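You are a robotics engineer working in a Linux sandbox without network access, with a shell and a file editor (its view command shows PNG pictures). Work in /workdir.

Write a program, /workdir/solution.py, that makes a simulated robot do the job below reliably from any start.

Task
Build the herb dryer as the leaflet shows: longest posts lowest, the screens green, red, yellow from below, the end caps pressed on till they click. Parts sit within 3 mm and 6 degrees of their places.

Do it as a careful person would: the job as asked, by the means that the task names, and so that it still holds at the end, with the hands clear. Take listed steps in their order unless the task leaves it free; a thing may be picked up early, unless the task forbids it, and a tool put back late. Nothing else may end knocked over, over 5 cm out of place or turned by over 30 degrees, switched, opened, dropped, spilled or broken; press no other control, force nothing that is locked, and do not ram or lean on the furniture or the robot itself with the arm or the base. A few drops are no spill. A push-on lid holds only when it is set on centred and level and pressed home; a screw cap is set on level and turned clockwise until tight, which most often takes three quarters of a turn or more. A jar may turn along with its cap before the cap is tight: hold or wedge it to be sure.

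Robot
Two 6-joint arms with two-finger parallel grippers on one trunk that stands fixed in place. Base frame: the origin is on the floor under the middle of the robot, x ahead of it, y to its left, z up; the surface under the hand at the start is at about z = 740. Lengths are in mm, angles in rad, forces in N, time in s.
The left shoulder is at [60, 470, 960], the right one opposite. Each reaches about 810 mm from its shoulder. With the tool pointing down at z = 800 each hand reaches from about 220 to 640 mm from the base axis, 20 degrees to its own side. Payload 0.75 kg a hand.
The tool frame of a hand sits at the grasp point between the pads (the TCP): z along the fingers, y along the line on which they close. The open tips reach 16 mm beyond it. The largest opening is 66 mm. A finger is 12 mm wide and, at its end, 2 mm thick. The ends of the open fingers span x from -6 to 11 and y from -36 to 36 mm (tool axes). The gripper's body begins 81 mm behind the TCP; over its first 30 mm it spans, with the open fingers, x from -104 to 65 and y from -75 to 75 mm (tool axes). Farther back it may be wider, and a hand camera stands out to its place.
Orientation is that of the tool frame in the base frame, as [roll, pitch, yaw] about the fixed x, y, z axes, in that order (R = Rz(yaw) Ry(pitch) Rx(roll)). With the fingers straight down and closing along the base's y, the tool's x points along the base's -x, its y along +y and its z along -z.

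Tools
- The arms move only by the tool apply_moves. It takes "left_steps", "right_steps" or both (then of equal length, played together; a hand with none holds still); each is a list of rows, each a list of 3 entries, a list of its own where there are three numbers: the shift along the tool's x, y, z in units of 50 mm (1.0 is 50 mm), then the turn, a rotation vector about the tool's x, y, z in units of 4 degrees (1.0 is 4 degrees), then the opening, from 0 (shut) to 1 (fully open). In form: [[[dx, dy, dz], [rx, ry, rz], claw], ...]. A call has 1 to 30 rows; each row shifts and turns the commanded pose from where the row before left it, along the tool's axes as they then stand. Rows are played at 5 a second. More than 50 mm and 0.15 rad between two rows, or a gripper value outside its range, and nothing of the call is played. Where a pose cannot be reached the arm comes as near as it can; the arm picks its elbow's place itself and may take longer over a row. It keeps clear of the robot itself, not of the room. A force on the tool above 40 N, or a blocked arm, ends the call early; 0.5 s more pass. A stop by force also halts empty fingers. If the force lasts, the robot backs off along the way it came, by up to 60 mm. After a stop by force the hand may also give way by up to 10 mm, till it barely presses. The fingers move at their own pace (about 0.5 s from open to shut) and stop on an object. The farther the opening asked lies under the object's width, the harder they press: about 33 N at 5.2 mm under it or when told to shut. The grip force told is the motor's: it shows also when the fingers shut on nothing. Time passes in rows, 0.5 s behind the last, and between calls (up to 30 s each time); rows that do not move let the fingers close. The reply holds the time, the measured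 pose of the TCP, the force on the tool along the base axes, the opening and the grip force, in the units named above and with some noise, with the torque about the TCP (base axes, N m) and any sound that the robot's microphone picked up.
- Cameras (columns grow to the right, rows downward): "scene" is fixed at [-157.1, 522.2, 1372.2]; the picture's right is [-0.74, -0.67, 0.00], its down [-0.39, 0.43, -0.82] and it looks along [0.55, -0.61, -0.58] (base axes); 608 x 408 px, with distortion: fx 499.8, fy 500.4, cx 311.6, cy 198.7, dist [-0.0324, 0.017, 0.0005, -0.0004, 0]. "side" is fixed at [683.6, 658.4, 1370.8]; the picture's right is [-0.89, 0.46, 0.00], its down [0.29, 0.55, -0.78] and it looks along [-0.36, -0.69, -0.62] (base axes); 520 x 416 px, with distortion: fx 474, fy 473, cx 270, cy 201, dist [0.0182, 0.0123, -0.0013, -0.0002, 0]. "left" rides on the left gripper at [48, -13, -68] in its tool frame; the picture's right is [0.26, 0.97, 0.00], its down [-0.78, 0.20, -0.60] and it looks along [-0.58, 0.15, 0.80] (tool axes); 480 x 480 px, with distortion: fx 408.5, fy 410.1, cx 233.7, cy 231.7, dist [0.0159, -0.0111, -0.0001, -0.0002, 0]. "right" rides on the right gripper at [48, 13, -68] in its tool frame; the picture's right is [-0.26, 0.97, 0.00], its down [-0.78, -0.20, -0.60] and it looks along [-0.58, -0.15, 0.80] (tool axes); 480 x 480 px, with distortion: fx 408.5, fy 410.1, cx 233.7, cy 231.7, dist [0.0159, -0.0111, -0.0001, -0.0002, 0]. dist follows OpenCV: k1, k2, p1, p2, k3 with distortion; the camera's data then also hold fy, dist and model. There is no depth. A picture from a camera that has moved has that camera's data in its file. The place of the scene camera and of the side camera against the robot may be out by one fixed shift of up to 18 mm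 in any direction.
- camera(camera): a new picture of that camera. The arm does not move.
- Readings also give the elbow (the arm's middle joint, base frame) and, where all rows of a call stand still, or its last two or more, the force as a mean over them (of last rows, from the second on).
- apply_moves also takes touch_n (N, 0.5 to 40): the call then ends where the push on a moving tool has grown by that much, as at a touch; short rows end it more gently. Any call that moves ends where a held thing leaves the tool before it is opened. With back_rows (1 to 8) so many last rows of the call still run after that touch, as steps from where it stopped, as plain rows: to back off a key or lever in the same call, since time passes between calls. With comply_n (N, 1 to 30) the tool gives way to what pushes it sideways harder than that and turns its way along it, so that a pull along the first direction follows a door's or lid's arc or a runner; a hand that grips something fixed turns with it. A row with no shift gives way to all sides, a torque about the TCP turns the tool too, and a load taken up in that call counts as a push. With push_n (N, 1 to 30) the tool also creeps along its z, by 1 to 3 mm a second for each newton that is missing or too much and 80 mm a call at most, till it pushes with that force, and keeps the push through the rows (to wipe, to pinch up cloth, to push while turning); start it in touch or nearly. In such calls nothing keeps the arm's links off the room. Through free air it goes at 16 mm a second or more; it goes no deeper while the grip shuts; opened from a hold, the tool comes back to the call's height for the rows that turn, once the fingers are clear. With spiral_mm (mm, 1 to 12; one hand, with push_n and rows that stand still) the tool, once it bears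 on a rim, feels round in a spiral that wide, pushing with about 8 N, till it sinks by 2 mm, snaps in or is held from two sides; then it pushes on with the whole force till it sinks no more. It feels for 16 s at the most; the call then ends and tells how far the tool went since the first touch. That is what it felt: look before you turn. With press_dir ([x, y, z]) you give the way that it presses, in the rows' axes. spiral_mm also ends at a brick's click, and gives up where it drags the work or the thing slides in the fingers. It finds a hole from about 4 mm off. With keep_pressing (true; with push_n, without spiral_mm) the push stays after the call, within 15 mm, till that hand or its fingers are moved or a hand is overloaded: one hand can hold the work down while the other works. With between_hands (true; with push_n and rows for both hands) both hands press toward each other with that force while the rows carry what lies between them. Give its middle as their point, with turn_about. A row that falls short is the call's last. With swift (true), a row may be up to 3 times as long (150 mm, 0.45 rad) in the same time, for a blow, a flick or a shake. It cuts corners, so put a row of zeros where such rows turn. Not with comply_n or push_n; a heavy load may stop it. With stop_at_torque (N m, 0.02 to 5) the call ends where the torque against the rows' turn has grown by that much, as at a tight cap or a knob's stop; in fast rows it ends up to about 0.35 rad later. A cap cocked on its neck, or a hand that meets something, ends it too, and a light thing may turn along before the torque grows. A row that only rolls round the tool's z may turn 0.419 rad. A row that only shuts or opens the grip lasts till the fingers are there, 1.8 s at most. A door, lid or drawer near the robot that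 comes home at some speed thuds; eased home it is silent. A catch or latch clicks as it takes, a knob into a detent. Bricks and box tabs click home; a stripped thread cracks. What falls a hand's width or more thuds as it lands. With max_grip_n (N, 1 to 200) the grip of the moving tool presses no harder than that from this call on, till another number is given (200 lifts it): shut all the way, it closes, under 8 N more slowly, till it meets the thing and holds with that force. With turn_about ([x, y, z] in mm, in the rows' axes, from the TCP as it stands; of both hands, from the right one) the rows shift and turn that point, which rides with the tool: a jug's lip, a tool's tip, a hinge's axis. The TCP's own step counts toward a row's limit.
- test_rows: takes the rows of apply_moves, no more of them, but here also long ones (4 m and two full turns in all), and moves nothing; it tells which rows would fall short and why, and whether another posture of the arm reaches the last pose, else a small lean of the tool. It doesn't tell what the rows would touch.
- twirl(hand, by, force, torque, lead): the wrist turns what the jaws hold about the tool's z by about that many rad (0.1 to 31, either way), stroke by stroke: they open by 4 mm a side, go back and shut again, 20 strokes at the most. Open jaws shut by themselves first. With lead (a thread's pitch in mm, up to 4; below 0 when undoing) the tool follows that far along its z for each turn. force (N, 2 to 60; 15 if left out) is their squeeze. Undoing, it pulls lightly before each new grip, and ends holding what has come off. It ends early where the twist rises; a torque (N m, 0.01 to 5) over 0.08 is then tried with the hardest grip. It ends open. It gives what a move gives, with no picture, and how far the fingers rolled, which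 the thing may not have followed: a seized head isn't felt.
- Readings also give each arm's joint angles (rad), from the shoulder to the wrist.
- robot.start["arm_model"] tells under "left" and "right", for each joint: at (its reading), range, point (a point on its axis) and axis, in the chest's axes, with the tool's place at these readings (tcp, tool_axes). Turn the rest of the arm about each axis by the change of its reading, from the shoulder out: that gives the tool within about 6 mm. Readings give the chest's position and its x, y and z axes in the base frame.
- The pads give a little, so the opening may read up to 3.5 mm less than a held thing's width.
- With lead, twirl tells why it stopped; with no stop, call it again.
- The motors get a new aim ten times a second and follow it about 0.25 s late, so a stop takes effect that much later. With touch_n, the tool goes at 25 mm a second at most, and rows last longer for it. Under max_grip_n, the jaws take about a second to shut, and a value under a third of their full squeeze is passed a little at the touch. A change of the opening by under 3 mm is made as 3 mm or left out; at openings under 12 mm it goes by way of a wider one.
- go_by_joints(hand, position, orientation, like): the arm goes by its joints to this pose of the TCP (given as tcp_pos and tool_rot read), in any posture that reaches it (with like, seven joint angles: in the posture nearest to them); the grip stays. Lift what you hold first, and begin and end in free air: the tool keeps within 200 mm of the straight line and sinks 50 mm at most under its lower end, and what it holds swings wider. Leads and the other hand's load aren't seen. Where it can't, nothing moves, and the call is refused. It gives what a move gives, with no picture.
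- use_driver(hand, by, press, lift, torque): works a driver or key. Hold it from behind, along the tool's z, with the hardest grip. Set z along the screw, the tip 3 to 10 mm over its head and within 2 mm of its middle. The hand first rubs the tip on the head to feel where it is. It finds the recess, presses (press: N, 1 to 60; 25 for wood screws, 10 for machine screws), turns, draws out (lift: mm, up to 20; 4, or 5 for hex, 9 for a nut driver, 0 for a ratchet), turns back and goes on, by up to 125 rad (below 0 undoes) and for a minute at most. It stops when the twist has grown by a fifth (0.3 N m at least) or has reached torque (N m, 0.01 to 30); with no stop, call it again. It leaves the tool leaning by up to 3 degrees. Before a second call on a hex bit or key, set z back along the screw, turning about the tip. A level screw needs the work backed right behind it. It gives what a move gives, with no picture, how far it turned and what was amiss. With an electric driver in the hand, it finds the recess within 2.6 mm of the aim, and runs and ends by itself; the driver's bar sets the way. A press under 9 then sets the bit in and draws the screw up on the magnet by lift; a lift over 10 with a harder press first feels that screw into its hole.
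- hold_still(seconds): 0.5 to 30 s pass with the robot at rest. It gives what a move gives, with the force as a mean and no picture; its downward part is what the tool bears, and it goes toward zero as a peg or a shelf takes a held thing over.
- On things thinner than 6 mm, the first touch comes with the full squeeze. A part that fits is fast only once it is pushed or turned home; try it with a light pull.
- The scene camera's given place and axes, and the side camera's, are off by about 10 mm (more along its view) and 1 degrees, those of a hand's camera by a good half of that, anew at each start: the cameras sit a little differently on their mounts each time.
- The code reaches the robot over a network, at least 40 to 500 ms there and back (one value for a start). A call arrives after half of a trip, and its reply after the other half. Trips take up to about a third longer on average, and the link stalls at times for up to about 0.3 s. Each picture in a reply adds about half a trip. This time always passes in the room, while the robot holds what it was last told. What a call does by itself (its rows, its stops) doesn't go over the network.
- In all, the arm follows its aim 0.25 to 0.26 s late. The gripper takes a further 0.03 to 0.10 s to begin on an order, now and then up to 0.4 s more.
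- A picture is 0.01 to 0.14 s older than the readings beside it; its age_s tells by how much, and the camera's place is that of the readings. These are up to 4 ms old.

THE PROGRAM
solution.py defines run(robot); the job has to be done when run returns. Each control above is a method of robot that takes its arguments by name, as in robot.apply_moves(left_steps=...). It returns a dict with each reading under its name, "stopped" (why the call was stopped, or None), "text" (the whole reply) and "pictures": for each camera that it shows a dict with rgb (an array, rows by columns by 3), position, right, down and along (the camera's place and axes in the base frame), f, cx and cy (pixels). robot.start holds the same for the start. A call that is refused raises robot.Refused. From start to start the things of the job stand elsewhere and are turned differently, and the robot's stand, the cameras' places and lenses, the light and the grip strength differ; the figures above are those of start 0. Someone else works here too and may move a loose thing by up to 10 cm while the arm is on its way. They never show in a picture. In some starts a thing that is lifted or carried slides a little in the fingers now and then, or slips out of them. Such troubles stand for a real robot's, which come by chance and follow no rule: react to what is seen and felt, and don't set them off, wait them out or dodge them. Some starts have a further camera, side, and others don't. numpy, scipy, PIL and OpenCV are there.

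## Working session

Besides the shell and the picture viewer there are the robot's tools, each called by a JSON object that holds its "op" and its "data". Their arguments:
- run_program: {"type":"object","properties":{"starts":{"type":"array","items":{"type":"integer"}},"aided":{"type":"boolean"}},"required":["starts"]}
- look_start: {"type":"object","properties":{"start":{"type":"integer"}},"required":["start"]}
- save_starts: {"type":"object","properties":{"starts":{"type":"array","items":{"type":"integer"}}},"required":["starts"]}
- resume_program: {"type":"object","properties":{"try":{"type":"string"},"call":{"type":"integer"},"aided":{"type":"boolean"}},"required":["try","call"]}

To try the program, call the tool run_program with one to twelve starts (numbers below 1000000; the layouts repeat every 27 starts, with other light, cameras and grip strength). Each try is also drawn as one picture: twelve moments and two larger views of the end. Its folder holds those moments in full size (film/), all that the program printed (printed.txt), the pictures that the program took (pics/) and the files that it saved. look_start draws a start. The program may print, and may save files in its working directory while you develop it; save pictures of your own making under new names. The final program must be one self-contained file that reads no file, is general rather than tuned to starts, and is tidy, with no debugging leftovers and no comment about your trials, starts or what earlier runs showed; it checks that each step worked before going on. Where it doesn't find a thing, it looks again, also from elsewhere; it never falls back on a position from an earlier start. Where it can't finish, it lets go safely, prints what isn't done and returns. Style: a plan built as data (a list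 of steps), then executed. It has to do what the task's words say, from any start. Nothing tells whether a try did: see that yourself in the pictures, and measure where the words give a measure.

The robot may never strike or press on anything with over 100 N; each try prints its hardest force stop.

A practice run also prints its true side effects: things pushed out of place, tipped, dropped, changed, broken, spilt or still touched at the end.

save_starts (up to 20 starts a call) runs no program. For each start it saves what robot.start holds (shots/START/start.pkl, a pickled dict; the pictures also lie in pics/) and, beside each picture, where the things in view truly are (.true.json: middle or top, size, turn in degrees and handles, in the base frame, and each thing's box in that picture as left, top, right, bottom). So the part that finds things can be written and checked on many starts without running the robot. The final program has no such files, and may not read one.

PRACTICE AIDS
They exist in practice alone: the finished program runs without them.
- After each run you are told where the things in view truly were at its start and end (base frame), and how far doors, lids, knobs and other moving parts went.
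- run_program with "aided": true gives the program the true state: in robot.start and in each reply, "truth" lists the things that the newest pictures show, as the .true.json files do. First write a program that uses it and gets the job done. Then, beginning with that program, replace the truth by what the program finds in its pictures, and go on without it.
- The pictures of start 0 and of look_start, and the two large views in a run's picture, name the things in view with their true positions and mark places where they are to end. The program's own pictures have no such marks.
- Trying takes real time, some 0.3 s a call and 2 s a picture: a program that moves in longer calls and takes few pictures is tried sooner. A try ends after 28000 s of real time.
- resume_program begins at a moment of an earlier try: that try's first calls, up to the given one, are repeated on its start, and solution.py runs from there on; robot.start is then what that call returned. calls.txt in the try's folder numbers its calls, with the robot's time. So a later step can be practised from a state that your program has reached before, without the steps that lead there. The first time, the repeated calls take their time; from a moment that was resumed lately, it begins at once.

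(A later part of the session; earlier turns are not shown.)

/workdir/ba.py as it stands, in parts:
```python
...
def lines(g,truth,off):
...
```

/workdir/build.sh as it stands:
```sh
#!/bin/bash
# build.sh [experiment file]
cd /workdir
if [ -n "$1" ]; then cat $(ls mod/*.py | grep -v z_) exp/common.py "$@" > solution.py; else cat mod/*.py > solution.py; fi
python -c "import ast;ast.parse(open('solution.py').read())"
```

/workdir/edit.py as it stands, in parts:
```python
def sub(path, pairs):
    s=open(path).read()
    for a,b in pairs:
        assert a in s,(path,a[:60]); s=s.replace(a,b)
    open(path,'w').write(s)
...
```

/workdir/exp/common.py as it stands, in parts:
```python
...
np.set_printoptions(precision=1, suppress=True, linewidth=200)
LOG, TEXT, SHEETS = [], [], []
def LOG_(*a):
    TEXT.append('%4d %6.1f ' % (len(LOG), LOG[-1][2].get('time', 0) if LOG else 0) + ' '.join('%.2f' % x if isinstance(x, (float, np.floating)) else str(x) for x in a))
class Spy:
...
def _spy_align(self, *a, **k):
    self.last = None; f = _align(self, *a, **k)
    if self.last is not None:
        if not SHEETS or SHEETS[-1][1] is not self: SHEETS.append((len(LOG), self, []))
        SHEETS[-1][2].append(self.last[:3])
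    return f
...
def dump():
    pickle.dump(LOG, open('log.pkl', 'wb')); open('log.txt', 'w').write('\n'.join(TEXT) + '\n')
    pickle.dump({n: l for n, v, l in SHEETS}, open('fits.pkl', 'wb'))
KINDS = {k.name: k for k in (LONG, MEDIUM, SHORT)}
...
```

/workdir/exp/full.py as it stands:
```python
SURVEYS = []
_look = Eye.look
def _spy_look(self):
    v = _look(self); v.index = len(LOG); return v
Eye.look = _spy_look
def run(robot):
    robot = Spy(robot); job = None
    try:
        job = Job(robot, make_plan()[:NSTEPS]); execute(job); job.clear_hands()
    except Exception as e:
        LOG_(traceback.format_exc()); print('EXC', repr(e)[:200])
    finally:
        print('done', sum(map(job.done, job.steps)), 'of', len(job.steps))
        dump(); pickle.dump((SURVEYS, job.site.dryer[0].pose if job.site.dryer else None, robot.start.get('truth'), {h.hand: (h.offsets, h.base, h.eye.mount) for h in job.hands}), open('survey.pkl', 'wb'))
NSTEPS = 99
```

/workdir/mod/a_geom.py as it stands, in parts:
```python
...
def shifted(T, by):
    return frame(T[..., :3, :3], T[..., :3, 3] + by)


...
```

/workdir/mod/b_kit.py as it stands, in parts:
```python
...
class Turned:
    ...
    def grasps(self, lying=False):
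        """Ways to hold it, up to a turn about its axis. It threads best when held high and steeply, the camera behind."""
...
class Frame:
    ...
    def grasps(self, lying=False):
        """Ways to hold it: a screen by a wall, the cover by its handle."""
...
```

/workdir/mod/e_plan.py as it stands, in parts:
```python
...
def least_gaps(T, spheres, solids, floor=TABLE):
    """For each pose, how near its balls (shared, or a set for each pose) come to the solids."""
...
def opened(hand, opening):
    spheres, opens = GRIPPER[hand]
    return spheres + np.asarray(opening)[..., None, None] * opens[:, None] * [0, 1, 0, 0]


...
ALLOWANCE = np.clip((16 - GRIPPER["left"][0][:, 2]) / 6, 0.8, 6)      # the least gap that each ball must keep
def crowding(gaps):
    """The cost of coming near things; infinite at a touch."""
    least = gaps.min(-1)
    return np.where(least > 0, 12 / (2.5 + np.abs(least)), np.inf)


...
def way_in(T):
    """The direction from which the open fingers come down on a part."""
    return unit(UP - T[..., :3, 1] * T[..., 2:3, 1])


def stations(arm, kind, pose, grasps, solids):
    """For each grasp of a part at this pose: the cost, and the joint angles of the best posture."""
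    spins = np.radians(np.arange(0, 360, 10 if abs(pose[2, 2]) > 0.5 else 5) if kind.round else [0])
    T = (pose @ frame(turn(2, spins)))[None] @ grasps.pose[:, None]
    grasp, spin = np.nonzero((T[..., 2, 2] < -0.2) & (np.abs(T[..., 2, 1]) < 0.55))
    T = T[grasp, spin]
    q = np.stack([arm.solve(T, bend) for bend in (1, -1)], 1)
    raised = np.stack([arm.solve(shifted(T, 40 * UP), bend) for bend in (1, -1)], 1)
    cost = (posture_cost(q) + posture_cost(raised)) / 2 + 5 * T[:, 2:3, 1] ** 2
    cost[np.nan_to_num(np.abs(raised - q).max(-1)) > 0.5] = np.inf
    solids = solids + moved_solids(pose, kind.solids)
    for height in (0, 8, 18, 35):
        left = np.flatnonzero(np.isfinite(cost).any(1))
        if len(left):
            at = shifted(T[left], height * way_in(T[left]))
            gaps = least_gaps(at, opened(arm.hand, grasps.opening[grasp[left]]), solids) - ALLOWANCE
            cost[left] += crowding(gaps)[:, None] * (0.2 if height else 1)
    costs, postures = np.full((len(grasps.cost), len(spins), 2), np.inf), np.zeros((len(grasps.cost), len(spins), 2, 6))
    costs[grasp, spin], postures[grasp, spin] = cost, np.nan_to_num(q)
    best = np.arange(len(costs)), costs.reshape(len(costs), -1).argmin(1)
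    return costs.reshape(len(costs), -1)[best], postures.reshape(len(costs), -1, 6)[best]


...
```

```bash
cd /workdir; sed -i 's/KINDS/TRUE_KINDS/g' exp/common.py; ./build.sh exp/full.py; export OMP_NUM_THREADS=1; (timeout 1500 python mock.py 3 > /tmp/m3.txt 2>&1 &  timeout 1500 python mock.py 23 > /tmp/m23.txt 2>&1; wait); cat /tmp/m3.txt /tmp/m23.txt; cat > brief.sh <<'EOF'
#!/bin/bash
# brief.sh logfile : the main lines of a log
grep -v "^ *[0-9]* *[0-9.]*  *\(load\|goal\|hover\|down\|seat\|seen\|at\|width\|pick\|end\|-\|+\|push\|touch\|set\|cal\) " "$1" | cut -c1-${2:-200}
EOF
chmod +x brief.sh; ./brief.sh /tmp/mock3/log.txt | head -60
```

```text
fit: the medium post does not sit in its place
fit: the medium post does not sit in its place
fit: the yellow screen does not sit in its place
done 28 of 28

mock 3: 771 calls 182 pics 954s sim 406s cpu hits [((666, 'end cap'), np.float64(-1.8)), ((667, 'end cap'), np.float64(-3.7)), ((668, 'end cap'), np.float64(-4.1)), ((669, 'end cap'), np.float64(-4.1)), ((700, 'end cap'), np.float64(-4.7)), ((701, 'end cap'), np.float64(-4.8))]
   5    0.0 plate left (480, 0) 455.50 -93.09 [ 0.   0.  -0.9]
  99   94.8 mat 0.96 [ -0.   -0.    0.  -26.5   0.2 -19.7]
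  99   94.8 dryer 0.97 [ 0.   0.   0.  -0.1  0.   0.2]
  99   94.8 == long post left cost 5.74 [537.1  33.8 794.4] up [-0.  0.  1.] to [502.5 -23.8 772. ] [0. 0. 1.] tilt 30 [ 0.   0.  51.9] 38.00 [-0.7  0.9  1.1  0.   0.6 -0. ] [-0.8  0.9  0.9 -0.   0.7 
 126    0.0 == long post right cost 5.81 [ 453.5 -221.1  794.4] up [0. 0. 1.] to [ 500.4 -163.8  772. ] [0. 0. 1.] tilt 10 [ 2.4  0.  51.5] 38.00 [ 0.5  0.6  1.5  0.1  1.  -1.7] [ 0.6  0.7  1.3 -0.1  
 154    0.0 == long post left cost 5.43 [378.   88.2 794.4] up [0. 0. 1.] to [410.5 -22.4 772. ] [0. 0. 1.] tilt 20 [ 1.2  0.  51.8] 38.00 [-0.9  0.5  1.8 -0.   0.5  0. ] [-0.9  0.8  1.1 -0.   0.9  0.
 182    0.0 == long post right cost 5.08 [ 452.6 -273.   794.5] up [ 0. -0.  1.] to [ 408.5 -162.4  772. ] [0. 0. 1.] tilt 10 [ 2.4  0.  51.5] 38.00 [ 0.5  0.5  1.8 -0.1  0.7 -0. ] [ 0.7  0.5  1.7 -0.
 212    0.0 == green screen left cost 9.79 [359.8 213.2 769.5] up [ 0. -0.  1.] to [455.5 -93.1 828. ] [0. 0. 1.] tilt 30 [-51.    1.   22.9] 30 [-0.6  0.3  2.3 -1.2  0.5  2.1] [-0.9  1.   0.8 -0.4  1
 245    0.0 == medium post left cost 6.41 [552.1 102.5 787.2] up [ 0. -0.  1.] to [502.5 -23.8 846. ] [0. 0. 1.] tilt 30 [ 0.   0.  37.9] 38.00 [-0.5  0.9  1.1 -0.5  0.9  1.2] [-0.8  0.9  0.9 -0.   0.
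 275    0.0 == medium post right cost 5.21 [ 488.  -250.5  787.4] up [0. 0. 1.] to [ 500.4 -163.8  846. ] [0. 0. 1.] tilt 10 [ 2.4  0.  37.5] 38.00 [ 0.5  0.6  1.6 -0.1  0.7 -0.1] [ 0.6  0.6  1.2 -0.1
 304    0.0 TROUBLE the medium post does not sit in its place
 348  335.0 dryer 0.89 [ 0.   0.   0.  -0.1  0.2 -0.1]
 348  335.0 == medium post right cost 5.70 [ 302.2 -252.8  787.3] up [0. 0. 1.] to [410.5 -22.4 846. ] [0. 0. 1.] tilt 10 [ 2.4  0.  37.5] 38.00 [ 0.7  0.3  2.3 -0.   0.4 -0.3] [ 0.9  0.7  1.  -0.1  1
 376    0.0 relay 491 [ 3.6 12.4  9.5]
 376    0.0 == medium post left cost 12.39 [646.   98.2 750.3] up [ 1.   0.1 -0. ] to [352.9 216.7 762.1] [ 0.5 -0.9  0. ] tilt 130 [-11.8   0.   25.6] 38.00 [-0.7  1.2  0.8  0.7  0.8 -1.2] [-0.6  0.4
 400  389.1 == medium post left cost 9.63 [370.4 186.7 762.1] up [ 0.5 -0.9  0. ] to [ 408.5 -162.4  846. ] [0. 0. 1.] tilt 50 [-5.4  0.  40.1] 38.00 [-0.8  1.   1.1  0.2  1.8  0.2] [-1.1  0.9  0.9  0
 432    0.0 TROUBLE the medium post does not sit in its place
 477  466.2 dryer 0.86 [ 0.   0.   0.  -0.2  0.  -0. ]
 477  466.2 == medium post right cost 6.26 [ 404.2 -157.9  883.5] up [0. 0. 1.] to [ 408.5 -162.4  846. ] [0. 0. 1.] tilt 20 [-5.3  0.  35.4] 38.00 [0.7 0.8 1.1 0.  1.7 0.3] [0.6 0.5 1.5 0.3 1.2 1.3]
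 503    0.0 == red screen right cost 8.14 [ 500.7 -398.7  769.5] up [-0. -0.  1.] to [455.5 -93.1 888. ] [0. 0. 1.] tilt 5 [-51.    2.8  21.2] 30 [ 0.2  0.5  1.9  0.   0.8 -1.5] [ 0.8  0.6  1.2 -0.   
 534    0.0 == short post right cost 6.15 [273.7 123.4 785. ] up [-0. -0.  1.] to [502.5 -23.8 906. ] [0. 0. 1.] tilt 30 [ 0.   0.  28.9] 38.00 [ 1.2  0.9  1.2 -0.1  0.5 -0.1] [ 0.8  0.7  1.  -0.   0.
 563    0.0 == short post right cost 6.50 [ 364.7 -208.9  784.9] up [ 0. -0.  1.] to [ 500.4 -163.8  906. ] [0. 0. 1.] tilt 20 [ 1.2  0.  28.8] 38.00 [ 0.9  0.4  2.  -0.7  0.5  1.5] [ 0.6  0.5  1.4 -0
 600    0.0 == short post right cost 5.95 [334.6  58.6 784.8] up [0. 0. 1.] to [410.5 -22.4 906. ] [0. 0. 1.] tilt 20 [ 1.2  0.  28.8] 38.00 [ 1.   0.9  1.1  0.2  0.8 -0.7] [ 0.9  0.6  1.2 -0.   1.  -
 629    0.0 == short post right cost 5.57 [ 391.8 -269.4  785.1] up [-0. -0.  1.] to [ 408.5 -162.4  906. ] [0. 0. 1.] tilt 10 [ 2.4  0.  28.5] 38.00 [ 0.5  0.4  2.1 -0.   0.5 -0.2] [ 0.7  0.3  1.6 -0
 657    0.0 == yellow screen left cost 9.44 [509.7 211.  769.1] up [ 0. -0.  1.] to [455.5 -93.1 934. ] [0. 0. 1.] tilt 40 [-51.    2.5  22.5] 30 [-0.3  0.6  1.8 -1.   0.8  2.1] [-0.9  0.8  0.9 -0.5  
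 689    0.0 TROUBLE the yellow screen does not sit in its place
 734  720.1 dryer 0.81 [ 0.  -0.   0.   0.1  0.  -0.2]
 734  720.1 == yellow screen right cost 10.89 [454.9 -94.6 945.7] up [0. 0. 1.] to [455.5 -93.1 934. ] [0. 0. 1.] tilt 40 [51.  -2.5 22.5] 30 [ 0.5  0.6  1.1  0.6  1.1 -1.3] [ 0.5  0.6  1.2  0.6  1.1 
 762    0.0 == muslin cover right cost 6.24 [ 351.  -396.3  773.4] up [ 0. -0.  1.] to [455.5 -93.1 952. ] [0. 0. 1.] tilt 10 [ 2.1  0.  29.8] 30 [ 0.3  0.2  2.4 -0.2  0.4  0.4] [ 0.8  0.6  0.9 -0.2  
 794    0.0 == end cap right cost 8.78 [331.2  89.9 761.8] up [0. 0. 1.] to [502.5 -23.8 961. ] [0. 0. 1.] tilt 30 [-2.   0.  21.9] 38.90 [ 1.1  0.9  1.3 -0.1  0.5  0. ] [ 0.8  0.7  0.9 -0.   1.  -0.1
 826    0.0 == press right 10.28 tilt 30 [ 0.8  0.7  0.9 -0.   1.1 -0.1]
 834  828.0 == end cap right cost 7.78 [ 325.2 -117.   761.6] up [0. 0. 1.] to [ 500.4 -163.8  961. ] [0. 0. 1.] tilt 20 [-0.1  0.  22.1] 38.90 [ 0.9  0.5  2.  -0.1  0.3  0. ] [ 0.7  0.4  1.3 -0.2  1.
 864    0.0 == press right 6.93 tilt 10 [ 0.6  0.6  0.9 -0.1  1.5 -0.1]
 872  869.6 == end cap right cost 7.65 [325.9 -65.1 761.5] up [-0. -0.  1.] to [410.5 -22.4 961. ] [0. 0. 1.] tilt 20 [-0.1  0.  22.1] 38.90 [ 1.   0.6  1.8 -0.   0.4 -0.1] [ 0.9  0.6  1.1  0.   1.2 -
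 902    0.0 == press right 8.26 tilt 20 [ 0.9  0.5  1.  -0.   1.2 -0.2]
 910  910.8 == end cap right cost 7.32 [ 324.4 -169.   761.7] up [-0.  0.  1.] to [ 408.5 -162.4  961. ] [0. 0. 1.] tilt 10 [ 1.7  0.  22. ] 38.90 [ 0.8  0.5  2.   0.   0.5 -0.5] [ 0.7  0.3  1.5 -0.1 
 940    0.0 == press right 5.26 tilt 0 [ 0.7  0.4  1.2 -0.1  1.5  0. ]bash:  5147 Killed                     timeout 1500 python mock.py 23 > /tmp/m23.txt 2>&1
```

```bash
cd /workdir; free -m; cat /sys/fs/cgroup/memory.max 2>/dev/null; df -h . | tail -1; du -sh runs; python - <<'EOF'
from edit import *
sub('exp/common.py', [("if not SHEETS or SHEETS[-1][1] is not self: SHEETS.append((len(LOG), self, []))\n        SHEETS[-1][2].append(self.last[:3])",
 "FITS.setdefault(getattr(self, 'index', 0), []).append([np.float32(x) for x in self.last[:3]])"),
 ("LOG, TEXT, SHEETS = [], [], []", "LOG, TEXT, FITS = [], [], {}"), ("{n: l for n, v, l in SHEETS}", "FITS"),
 ("LOG[-1][2].get('time', 0) if LOG else 0", "next((r['time'] for _, _, r in LOG[::-1] if 'time' in r), 0)")])
sub('mod/e_plan.py', [('''        left = np.flatnonzero(np.isfinite(cost).any(1))
        if len(left):
            at = shifted(T[left], height * way_in(T[left]))
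            gaps = least_gaps(at, opened(arm.hand, grasps.opening[grasp[left]]), solids) - ALLOWANCE
            cost[left] += crowding(gaps)[:, None] * (0.2 if height else 1)
''','''        left = np.flatnonzero(np.isfinite(cost).any(1))
        for some in (left[first:first + 400] for first in range(0, len(left), 400)):
            at = shifted(T[some], height * way_in(T[some]))
            gaps = least_gaps(at, opened(arm.hand, grasps.opening[grasp[some]]), solids) - ALLOWANCE
            cost[some] += crowding(gaps)[:, None] * (0.2 if height else 1)
''')])
EOF
./build.sh exp/full.py; export OMP_NUM_THREADS=1; (/usr/bin/time -v timeout 570 python mock.py 23 > /tmp/m23.txt 2>&1 & timeout 570 python tplan.py 13 15 19 25 26 > /tmp/p2.txt 2>&1; wait); grep -i "maximum res\|mock\|done\|EXC\|:.*the" /tmp/m23.txt | head; cat /tmp/p2.txt
```

```text
               total        used        free      shared  buff/cache   available
Mem:            3984         298        3570          13         337        3686
Swap:              0           0           0
/dev/vda        252G  2.9G   79G   4% /
1.1G	runs
13 [460. -90.] 154s Ll30/6 Lr10/5 Ll20/5 Lr10/5 Gl30/10 Ml30/7 Mr10/6 Mr20/5 Mr10/5 Rr0/8 Sr30/6 Sr10/6 Sl30/7 [Sl120/10>[-162.  116.] 368 [ 3.75 10.17  9.96]] Sl50/10 Yl40/9 Mr10/6 Er30/9 pr30 Er20/7 pr10 Er20/8 pr20 Er10/7 pr0
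15 [460. -40.] 153s Ll20/5 Lr20/5 Ll10/5 Lr10/5 Gl25/9 Ml20/6 Mr10/5 Mr20/6 [Ml120/10>[-160.  130.] 312 [ 3.75 10.03  9.13]] Mr30/9 Rr5/8 Sl30/6 Sr30/7 Sl10/6 Sr20/7 Yl30/9 Mr45/7 El30/8 pl30 Er20/8 pr20 El10/8 pl10 Er10/7 pr0
19 [460. -90.] 150s Ll30/6 Lr10/5 Ll20/5 Lr10/5 Gl30/10 Ml30/6 Mr10/5 Mr20/5 Mr30/7 Rr0/8 Sl30/7 Sr10/6 Sr10/6 [Sr115/9>[-150. -155.] 382 [3.75 9.43 9.06]] Sr30/9 Yl40/9 Mr10/6 Er30/9 pr30 Er20/7 pr10 Er20/8 pr20 Er10/7 pr0
```

```bash
cd /workdir; cat /tmp/m23.txt | head -5; ls -la /tmp/mock23; export OMP_NUM_THREADS=1; (timeout 1500 python mock.py 23 > /tmp/m23.txt 2>&1 &) ; sleep 420; ps aux | grep mock.py | head -3; cat /tmp/m23.txt
```

```text
bash: line 270: /usr/bin/time: No such file or directory
total 22924
drwxr-xr-x 2 agent agent     4096 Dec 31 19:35 .
drwxrwxrwt 9 root  root      4096 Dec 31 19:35 ..
-rw-r--r-- 1 agent agent   356598 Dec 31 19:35 fits.pkl
-rw-r--r-- 1 agent agent 20325078 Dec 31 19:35 log.pkl
-rw-r--r-- 1 agent agent     1638 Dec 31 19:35 log.txt
-rw-r--r-- 1 agent agent  2771731 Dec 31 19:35 survey.pkl
agent     5221  0.0  0.0   7696  3244 ?        S    19:52   0:00 timeout 1500 python mock.py 23
agent     5228  0.0  0.0   4320  2648 ?        S    19:59   0:00 grep mock.py
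```

```bash
cd /workdir; sleep 100; cat /tmp/m23.txt; ./brief.sh /tmp/mock23/log.txt 130 | grep -v "== [le]"| head -40
```

```text
   5    0.0 plate left (480, 0) 503.83 -146.09 [ 0.   0.  -3.2]
 100   96.8 mat 0.94 [  0.   -0.   -0.  -26.7  -0.1 -19.6]
 100   96.8 dryer 0.97 [ 0.   0.   0.  -0.   0.1  0.1]
 100   96.8 Traceback (most recent call last):
  File "/workdir/solution.py", line 1960, in run
    job = Job(robot, make_plan()[:NSTEPS]); execute(job); job.clear_hands()
                                            ~~~~~~~^^^^^
  File "/workdir/solution.py", line 1902, in execute
    job.do(step)
    ~~~~~~^^^^^^
  File "/workdir/solution.py", line 1735, in do
    getattr(self, step.action)(step)
    ~~~~~~~~~~~~~~~~~~~~~~~~~~^^^^^^
  File "/workdir/solution.py", line 1847, in survey
    site.find_parts(views, KINDS, suspects)
    ~~~~~~~~~~~~~~~^^^^^^^^^^^^^^^^^^^^^^^^
  File "/workdir/solution.py", line 1237, in find_parts
    for kind in filter(self.missing, kinds):
                ~~~~~~^^^^^^^^^^^^^^^^^^^^^
  File "/workdir/solution.py", line 1179, in missing
    return kind.count - sum(part.kind is kind for part in self.dryer + self.loose)
           ~~~~~~~~~~~^~~~~~~~~~~~~~~~~~~~~~~~~~~~~~~~~~~~~~~~~~~~~~~~~~~~~~~~~~~~
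TypeError: unsupported operand type(s) for -: 'builtin_function_or_method' and 'int'
```

{"op": "run_program", "data": {"starts": [0,3,12,23,6,17], "aided": true}}

```text
start 0: the program ran to its end; ended at 1241 s after 915 calls; force stops 0; side effects: none; picture: runs/013_start0/film.png
truly, at the start (base frame, mm): long post middle [540.0, 88.0, 794.0], turned -90.0 degrees; long post middle [460.0, -220.0, 794.0], turned -90.0 degrees; long post middle [380.0, 140.0, 794.0], turned -90.0 degrees; long post middle [460.0, -168.0, 794.0], turned -90.0 degrees; green drying screen middle [360.0, 265.0, 769.0], turned -90.0 degrees; medium post middle [623.0, -251.0, 775.0], turned 136.0 degrees; medium post middle [273.0, 245.0, 787.0], turned 19.0 degrees; medium post middle [300.0, -233.0, 787.0], turned 107.0 degrees; medium post middle [375.0, 75.0, 787.0], turned 112.0 degrees; red drying screen middle [510.0, -345.0, 769.0], turned -90.0 degrees; short post middle [408.0, -191.0, 784.0], turned -51.0 degrees; short post middle [276.0, 169.0, 784.0], turned -69.0 degrees; short post middle [292.0, -116.0, 784.0], turned 159.0 degrees; short post middle [425.0, 114.0, 784.0], turned 81.0 degrees; yellow drying screen middle [510.0, 265.0, 769.0], turned -90.0 degrees; muslin cover middle [360.0, -345.0, 773.0], turned -90.0 degrees
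truly, at the end (base frame, mm): long post middle [506.0, 30.0, 814.0], turned -101.0 degrees; long post middle [414.0, -109.0, 814.0], turned -71.0 degrees; long post middle [414.0, 30.0, 814.0], turned -89.0 degrees; long post middle [506.0, -110.0, 814.0], turned -111.0 degrees; green drying screen middle [460.0, -39.0, 837.0], turned -90.0 degrees; medium post middle [506.0, -110.0, 881.0], turned 154.0 degrees; medium post middle [414.0, 30.0, 881.0], turned 16.0 degrees; medium post middle [414.0, -109.0, 881.0], turned 113.0 degrees; medium post middle [506.0, 31.0, 881.0], turned 120.0 degrees; red drying screen middle [460.0, -39.0, 897.0], turned -90.0 degrees; short post middle [506.0, -109.0, 938.0], turned -37.0 degrees; short post middle [414.0, 30.0, 938.0], turned -59.0 degrees; short post middle [414.0, -109.0, 938.0], turned 163.0 degrees; short post middle [505.0, 31.0, 938.0], turned 68.0 degrees; yellow drying screen middle [459.0, -39.0, 943.0], turned -90.0 degrees; muslin cover middle [459.0, -39.0, 965.0], turned -90.0 degrees
fit: the end cap is not where it was seen
done 28 of 28

start 3: the program ran to its end; ended at 1222 s after 934 calls; force stops 1, the hardest at 41 N; side effects: dr knob2 is still touched; picture: runs/013_start3/film.png
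truly, at the start (base frame, mm): long post middle [540.0, 38.0, 794.0], turned -90.0 degrees; long post middle [460.0, -270.0, 794.0], turned -90.0 degrees; long post middle [380.0, 90.0, 794.0], turned -90.0 degrees; long post middle [460.0, -218.0, 794.0], turned -90.0 degrees; green drying screen middle [360.0, 215.0, 769.0], turned -90.0 degrees; medium post middle [309.0, -252.0, 787.0], turned -154.0 degrees; medium post middle [554.0, 107.0, 787.0], turned 80.0 degrees; medium post middle [495.0, -247.0, 787.0], turned -16.0 degrees; medium post middle [648.0, 104.0, 750.0], turned 96.0 degrees; red drying screen middle [510.0, -395.0, 769.0], turned -90.0 degrees; short post middle [371.0, -207.0, 784.0], turned -53.0 degrees; short post middle [275.0, 124.0, 784.0], turned 30.0 degrees; short post middle [399.0, -267.0, 784.0], turned -18.0 degrees; short post middle [337.0, 60.0, 784.0], turned -18.0 degrees; yellow drying screen middle [510.0, 215.0, 769.0], turned -90.0 degrees; muslin cover middle [360.0, -395.0, 773.0], turned -90.0 degrees
truly, at the end (base frame, mm): long post middle [506.0, -19.0, 814.0], turned -105.0 degrees; long post middle [414.0, -160.0, 814.0], turned -73.0 degrees; long post middle [414.0, -20.0, 814.0], turned -89.0 degrees; long post middle [506.0, -159.0, 814.0], turned -12.0 degrees; green drying screen middle [460.0, -89.0, 837.0], turned -90.0 degrees; medium post middle [414.0, -20.0, 881.0], turned -143.0 degrees; medium post middle [506.0, -19.0, 881.0], turned 109.0 degrees; medium post middle [507.0, -159.0, 881.0], turned -5.0 degrees; medium post middle [415.0, -160.0, 881.0], turned 19.0 degrees; red drying screen middle [461.0, -90.0, 897.0], turned -90.0 degrees; short post middle [507.0, -158.0, 938.0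], turned -17.0 degrees; short post middle [506.0, -18.0, 938.0], turned 3.0 degrees; short post middle [415.0, -159.0, 938.0], turned -8.0 degrees; short post middle [414.0, -19.0, 938.0], turned -21.0 degrees; yellow drying screen middle [460.0, -89.0, 943.0], turned -89.0 degrees; muslin cover middle [460.0, -89.0, 965.0], turned -90.0 degrees
press: an end cap did not click
fit: the right arm was stopped: stopped in row 1 (right hand): the force on the tool passed its limit at 41 N (the readings are from after the stop); the commanded pose is now the measured one
survey: the right arm fell short
survey: there is no room for the end cap
survey: there is no room for the end cap
survey: there is no room for the end cap
survey: there is no room for the end cap
EXC Trouble('there is no room for the end cap')
done 21 of 28

start 12: the program ran to its end; ended at 2064 s after 1425 calls; force stops 0; side effects: none; picture: runs/013_start12/film.png
truly, at the start (base frame, mm): long post middle [590.0, 88.0, 794.0], turned -90.0 degrees; long post middle [510.0, -220.0, 794.0], turned -90.0 degrees; long post middle [430.0, 140.0, 794.0], turned -90.0 degrees; long post middle [510.0, -168.0, 794.0], turned -90.0 degrees; green drying screen middle [410.0, 265.0, 769.0], turned -90.0 degrees; medium post middle [698.0, -234.0, 750.0], turned -91.0 degrees; medium post middle [322.0, 197.0, 787.0], turned -1.0 degrees; medium post middle [391.0, -156.0, 787.0], turned 17.0 degrees; medium post middle [497.0, 143.0, 787.0], turned 66.0 degrees; red drying screen middle [560.0, -345.0, 769.0], turned -90.0 degrees; short post middle [467.0, -187.0, 784.0], turned -57.0 degrees; short post middle [647.0, 227.0, 784.0], turned 157.0 degrees; short post middle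 [343.0, -224.0, 784.0], turned -126.0 degrees; short post middle [304.0, 87.0, 772.0], turned -96.0 degrees; yellow drying screen middle [560.0, 265.0, 769.0], turned -90.0 degrees; muslin cover middle [410.0, -345.0, 773.0], turned -90.0 degrees
truly, at the end (base frame, mm): long post middle [556.0, 30.0, 814.0], turned -98.0 degrees; long post middle [464.0, 30.0, 814.0], turned -103.0 degrees; long post middle [464.0, -110.0, 814.0], turned -80.0 degrees; green drying screen middle [511.0, -40.0, 837.0], turned -90.0 degrees; medium post middle [463.0, -110.0, 881.0], turned 163.0 degrees; medium post middle [464.0, 30.0, 881.0], turned -7.0 degrees; medium post middle [557.0, -111.0, 881.0], turned 10.0 degrees; medium post middle [556.0, 30.0, 881.0], turned 61.0 degrees; red drying screen middle [510.0, -40.0, 897.0], turned -90.0 degrees; short post middle [504.0, -148.0, 912.0], turned -75.0 degrees; short post middle [596.0, -44.0, 911.0], turned 76.0 degrees; short post middle [542.0, -187.0, 762.0], turned 35.0 degrees; short post middle [527.0, 17.0, 925.0], turned -13.0 degrees; yellow drying screen middle [516.0, -66.0, 923.0], turned -132.0 degrees; muslin cover middle [518.0, -68.0, 946.0], turned -131.0 degrees; end cap middle [600.0, -47.0, 944.0], turned -154.0 degrees
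press: an end cap did not click
fit: no end cap is to be seen
fit: no end cap is to be seen
fit: no end cap is to be seen
fit: no end cap is to be seen
fit: the right arm was stopped: stopped (right hand): the held thing left the tool; the commanded pose is now the measured one
done 26 of 28

start 23: the program ran to its end; ended at 954 s after 735 calls; force stops 0; side effects: dr screen2 is still touched; picture: runs/013_start23/film.png
truly, at the start (base frame, mm): long post middle [590.0, -12.0, 794.0], turned -90.0 degrees; long post middle [510.0, -320.0, 794.0], turned -90.0 degrees; long post middle [430.0, 40.0, 794.0], turned -90.0 degrees; long post middle [510.0, -268.0, 794.0], turned -90.0 degrees; green drying screen middle [410.0, 165.0, 769.0], turned -90.0 degrees; medium post middle [652.0, -465.0, 787.0], turned -55.0 degrees; medium post middle [644.0, 6.0, 787.0], turned 109.0 degrees; medium post middle [357.0, -328.0, 787.0], turned 102.0 degrees; medium post middle [651.0, 137.0, 787.0], turned 58.0 degrees; red drying screen middle [560.0, -445.0, 769.0], turned -90.0 degrees; short post middle [343.0, -225.0, 784.0], turned -62.0 degrees; short post middle [325.0, 182.0, 784.0], turned -7.0 degrees; short post middle [648.0, -286.0, 784.0], turned 141.0 degrees; short post middle [669.0, -37.0, 772.0], turned 38.0 degrees; yellow drying screen middle [560.0, 165.0, 769.0], turned -90.0 degrees; muslin cover middle [410.0, -445.0, 773.0], turned -90.0 degrees
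truly, at the end (base frame, mm): long post middle [556.0, -70.0, 814.0], turned -88.0 degrees; long post middle [464.0, -210.0, 814.0], turned -77.0 degrees; long post middle [464.0, -70.0, 814.0], turned -107.0 degrees; long post middle [556.0, -210.0, 814.0], turned -129.0 degrees; green drying screen middle [511.0, -140.0, 837.0], turned -90.0 degrees; medium post middle [556.0, -210.0, 881.0], turned -23.0 degrees; medium post middle [556.0, -71.0, 881.0], turned 97.0 degrees; medium post middle [464.0, -209.0, 881.0], turned 106.0 degrees; medium post middle [465.0, -70.0, 881.0], turned 39.0 degrees; red drying screen middle [510.0, -140.0, 897.0], turned -90.0 degrees; short post middle [464.0, -210.0, 938.0], turned -74.0 degrees; short post middle [556.0, -70.0, 938.0], turned -39.0 degrees; short post middle [556.0, -210.0, 938.0], turned 152.0 degrees; short post middle [465.0, -70.0, 938.0], turned 38.0 degrees; yellow drying screen middle [559.0, 166.0, 806.0], turned -90.0 degrees; muslin cover middle [410.0, -445.0, 773.0], turned -90.0 degrees
fit: the left arm has no free way
fit: the left arm has no free way
fit: the left arm has no free way
fit: the left arm has no free way
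survey: there is no room for the yellow screen
survey: there is no room for the yellow screen
survey: there is no room for the yellow screen
survey: there is no room for the yellow screen
survey: there is no room for the yellow screen
EXC Trouble('there is no room for the yellow screen')
done 17 of 28

start 6: the program ran to its end; ended at 1499 s after 1245 calls; force stops 1, the hardest at 44 N; side effects: dr knob1 is still touched; picture: runs/013_start6/film.png
truly, at the start (base frame, mm): long post middle [640.0, 138.0, 794.0], turned -90.0 degrees; long post middle [560.0, -170.0, 794.0], turned -90.0 degrees; long post middle [480.0, 190.0, 794.0], turned -90.0 degrees; long post middle [560.0, -118.0, 794.0], turned -90.0 degrees; green drying screen middle [460.0, 315.0, 769.0], turned -90.0 degrees; medium post middle [748.0, -304.0, 750.0], turned -82.0 degrees; medium post middle [352.0, 108.0, 775.0], turned 174.0 degrees; medium post middle [726.0, -205.0, 775.0], turned 159.0 degrees; medium post middle [402.0, 208.0, 787.0], turned -4.0 degrees; red drying screen middle [610.0, -295.0, 769.0], turned -90.0 degrees; short post middle [693.0, -140.0, 784.0], turned -40.0 degrees; short post middle [718.0, 242.0, 772.0], turned 140.0 degrees; short post middle [392.0, -182.0, 784.0], turned 46.0 degrees; short post middle [597.0, 202.0, 784.0], turned 100.0 degrees; yellow drying screen middle [610.0, 315.0, 769.0], turned -90.0 degrees; muslin cover middle [460.0, -295.0, 773.0], turned -90.0 degrees
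truly, at the end (base frame, mm): long post middle [607.0, 80.0, 814.0], turned -97.0 degrees; long post middle [515.0, -60.0, 814.0], turned -78.0 degrees; long post middle [514.0, 80.0, 814.0], turned -98.0 degrees; long post middle [606.0, -60.0, 814.0], turned -41.0 degrees; green drying screen middle [561.0, 10.0, 837.0], turned -90.0 degrees; medium post middle [515.0, -61.0, 881.0], turned -109.0 degrees; medium post middle [515.0, 79.0, 881.0], turned 180.0 degrees; medium post middle [607.0, -60.0, 881.0], turned -179.0 degrees; medium post middle [607.0, 80.0, 881.0], turned 119.0 degrees; red drying screen middle [561.0, 9.0, 897.0], turned -90.0 degrees; short post middle [607.0, -60.0, 938.0], turned -28.0 degrees; short post middle [607.0, 80.0, 938.0], turned 127.0 degrees; short post middle [515.0, -61.0, 938.0], turned 65.0 degrees; short post middle [515.0, 79.0, 939.0], turned 155.0 degrees; yellow drying screen middle [561.0, 9.0, 943.0], turned -90.0 degrees; muslin cover middle [561.0, 9.0, 965.0], turned -90.0 degrees
fit: the right arm has no free way
fit: the right arm has no free way
fit: the right arm has no free way
survey: the right arm was stopped: stopped in row 4 (right hand): the held thing left the tool; the commanded pose is now the measured one
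press: an end cap did not click
fit: the left arm was stopped: stopped in row 1 (left hand): the force on the tool passed its limit at 44 N (the readings are from after the stop); the commanded pose is now the measured one
survey: there is no room for the end cap
survey: there is no room for the end cap
survey: there is no room for the end cap
survey: there is no room for the end cap
EXC Trouble('there is no room for the end cap')
done 23 of 28

start 17: the program ran to its end; ended at 3027 s after 1868 calls; force stops 0; side effects: none; picture: runs/013_start17/film.png
truly, at the start (base frame, mm): long post middle [590.0, 88.0, 794.0], turned -90.0 degrees; long post middle [510.0, -220.0, 794.0], turned -90.0 degrees; long post middle [430.0, 140.0, 794.0], turned -90.0 degrees; long post middle [510.0, -168.0, 794.0], turned -90.0 degrees; green drying screen middle [410.0, 265.0, 769.0], turned -90.0 degrees; medium post middle [698.0, -299.0, 750.0], turned -87.0 degrees; medium post middle [371.0, 80.0, 787.0], turned -59.0 degrees; medium post middle [332.0, -138.0, 787.0], turned 176.0 degrees; medium post middle [632.0, 135.0, 787.0], turned -92.0 degrees; red drying screen middle [560.0, -345.0, 769.0], turned -90.0 degrees; short post middle [644.0, -274.0, 784.0], turned -15.0 degrees; short post middle [535.0, 159.0, 784.0], turned 164.0 degrees; short post middle [622.0, -227.0, 784.0], turned 110.0 degrees; short post middle [340.0, 137.0, 784.0], turned -29.0 degrees; yellow drying screen middle [560.0, 265.0, 769.0], turned -90.0 degrees; muslin cover middle [410.0, -345.0, 773.0], turned -90.0 degrees
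truly, at the end (base frame, mm): long post middle [556.0, 30.0, 814.0], turned -97.0 degrees; long post middle [556.0, -110.0, 814.0], turned -93.0 degrees; long post middle [464.0, 30.0, 814.0], turned -98.0 degrees; long post middle [464.0, -110.0, 814.0], turned -84.0 degrees; green drying screen middle [511.0, -40.0, 837.0], turned -90.0 degrees; medium post middle [478.0, -119.0, 882.0], turned -69.0 degrees; medium post middle [566.0, -188.0, 762.0], turned 40.0 degrees; medium post middle [464.0, 30.0, 881.0], turned 178.0 degrees; medium post middle [570.0, 21.0, 882.0], turned -95.0 degrees; red drying screen middle [531.0, -53.0, 896.0], turned -93.0 degrees; short post middle [502.0, -134.0, 932.0], turned 14.0 degrees; short post middle [593.0, 6.0, 932.0], turned 157.0 degrees; short post middle [587.0, -129.0, 895.0], turned 128.0 degrees; short post middle [510.0, 0.0, 967.0], turned -34.0 degrees; yellow drying screen middle [550.0, -65.0, 936.0], turned -93.0 degrees; muslin cover middle [559.0, -72.0, 956.0], turned -93.0 degrees
fit: the medium post is not where it was seen
fit: the end cap is not where it was seen
fit: the end cap is not where it was seen
fit: the end cap is not where it was seen
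press: an end cap did not click
fit: the end cap does not sit in its place
fit: the end cap does not sit in its place
fit: no end cap is to be seen
fit: no end cap is to be seen
fit: no end cap is to be seen
done 22 of 28
```

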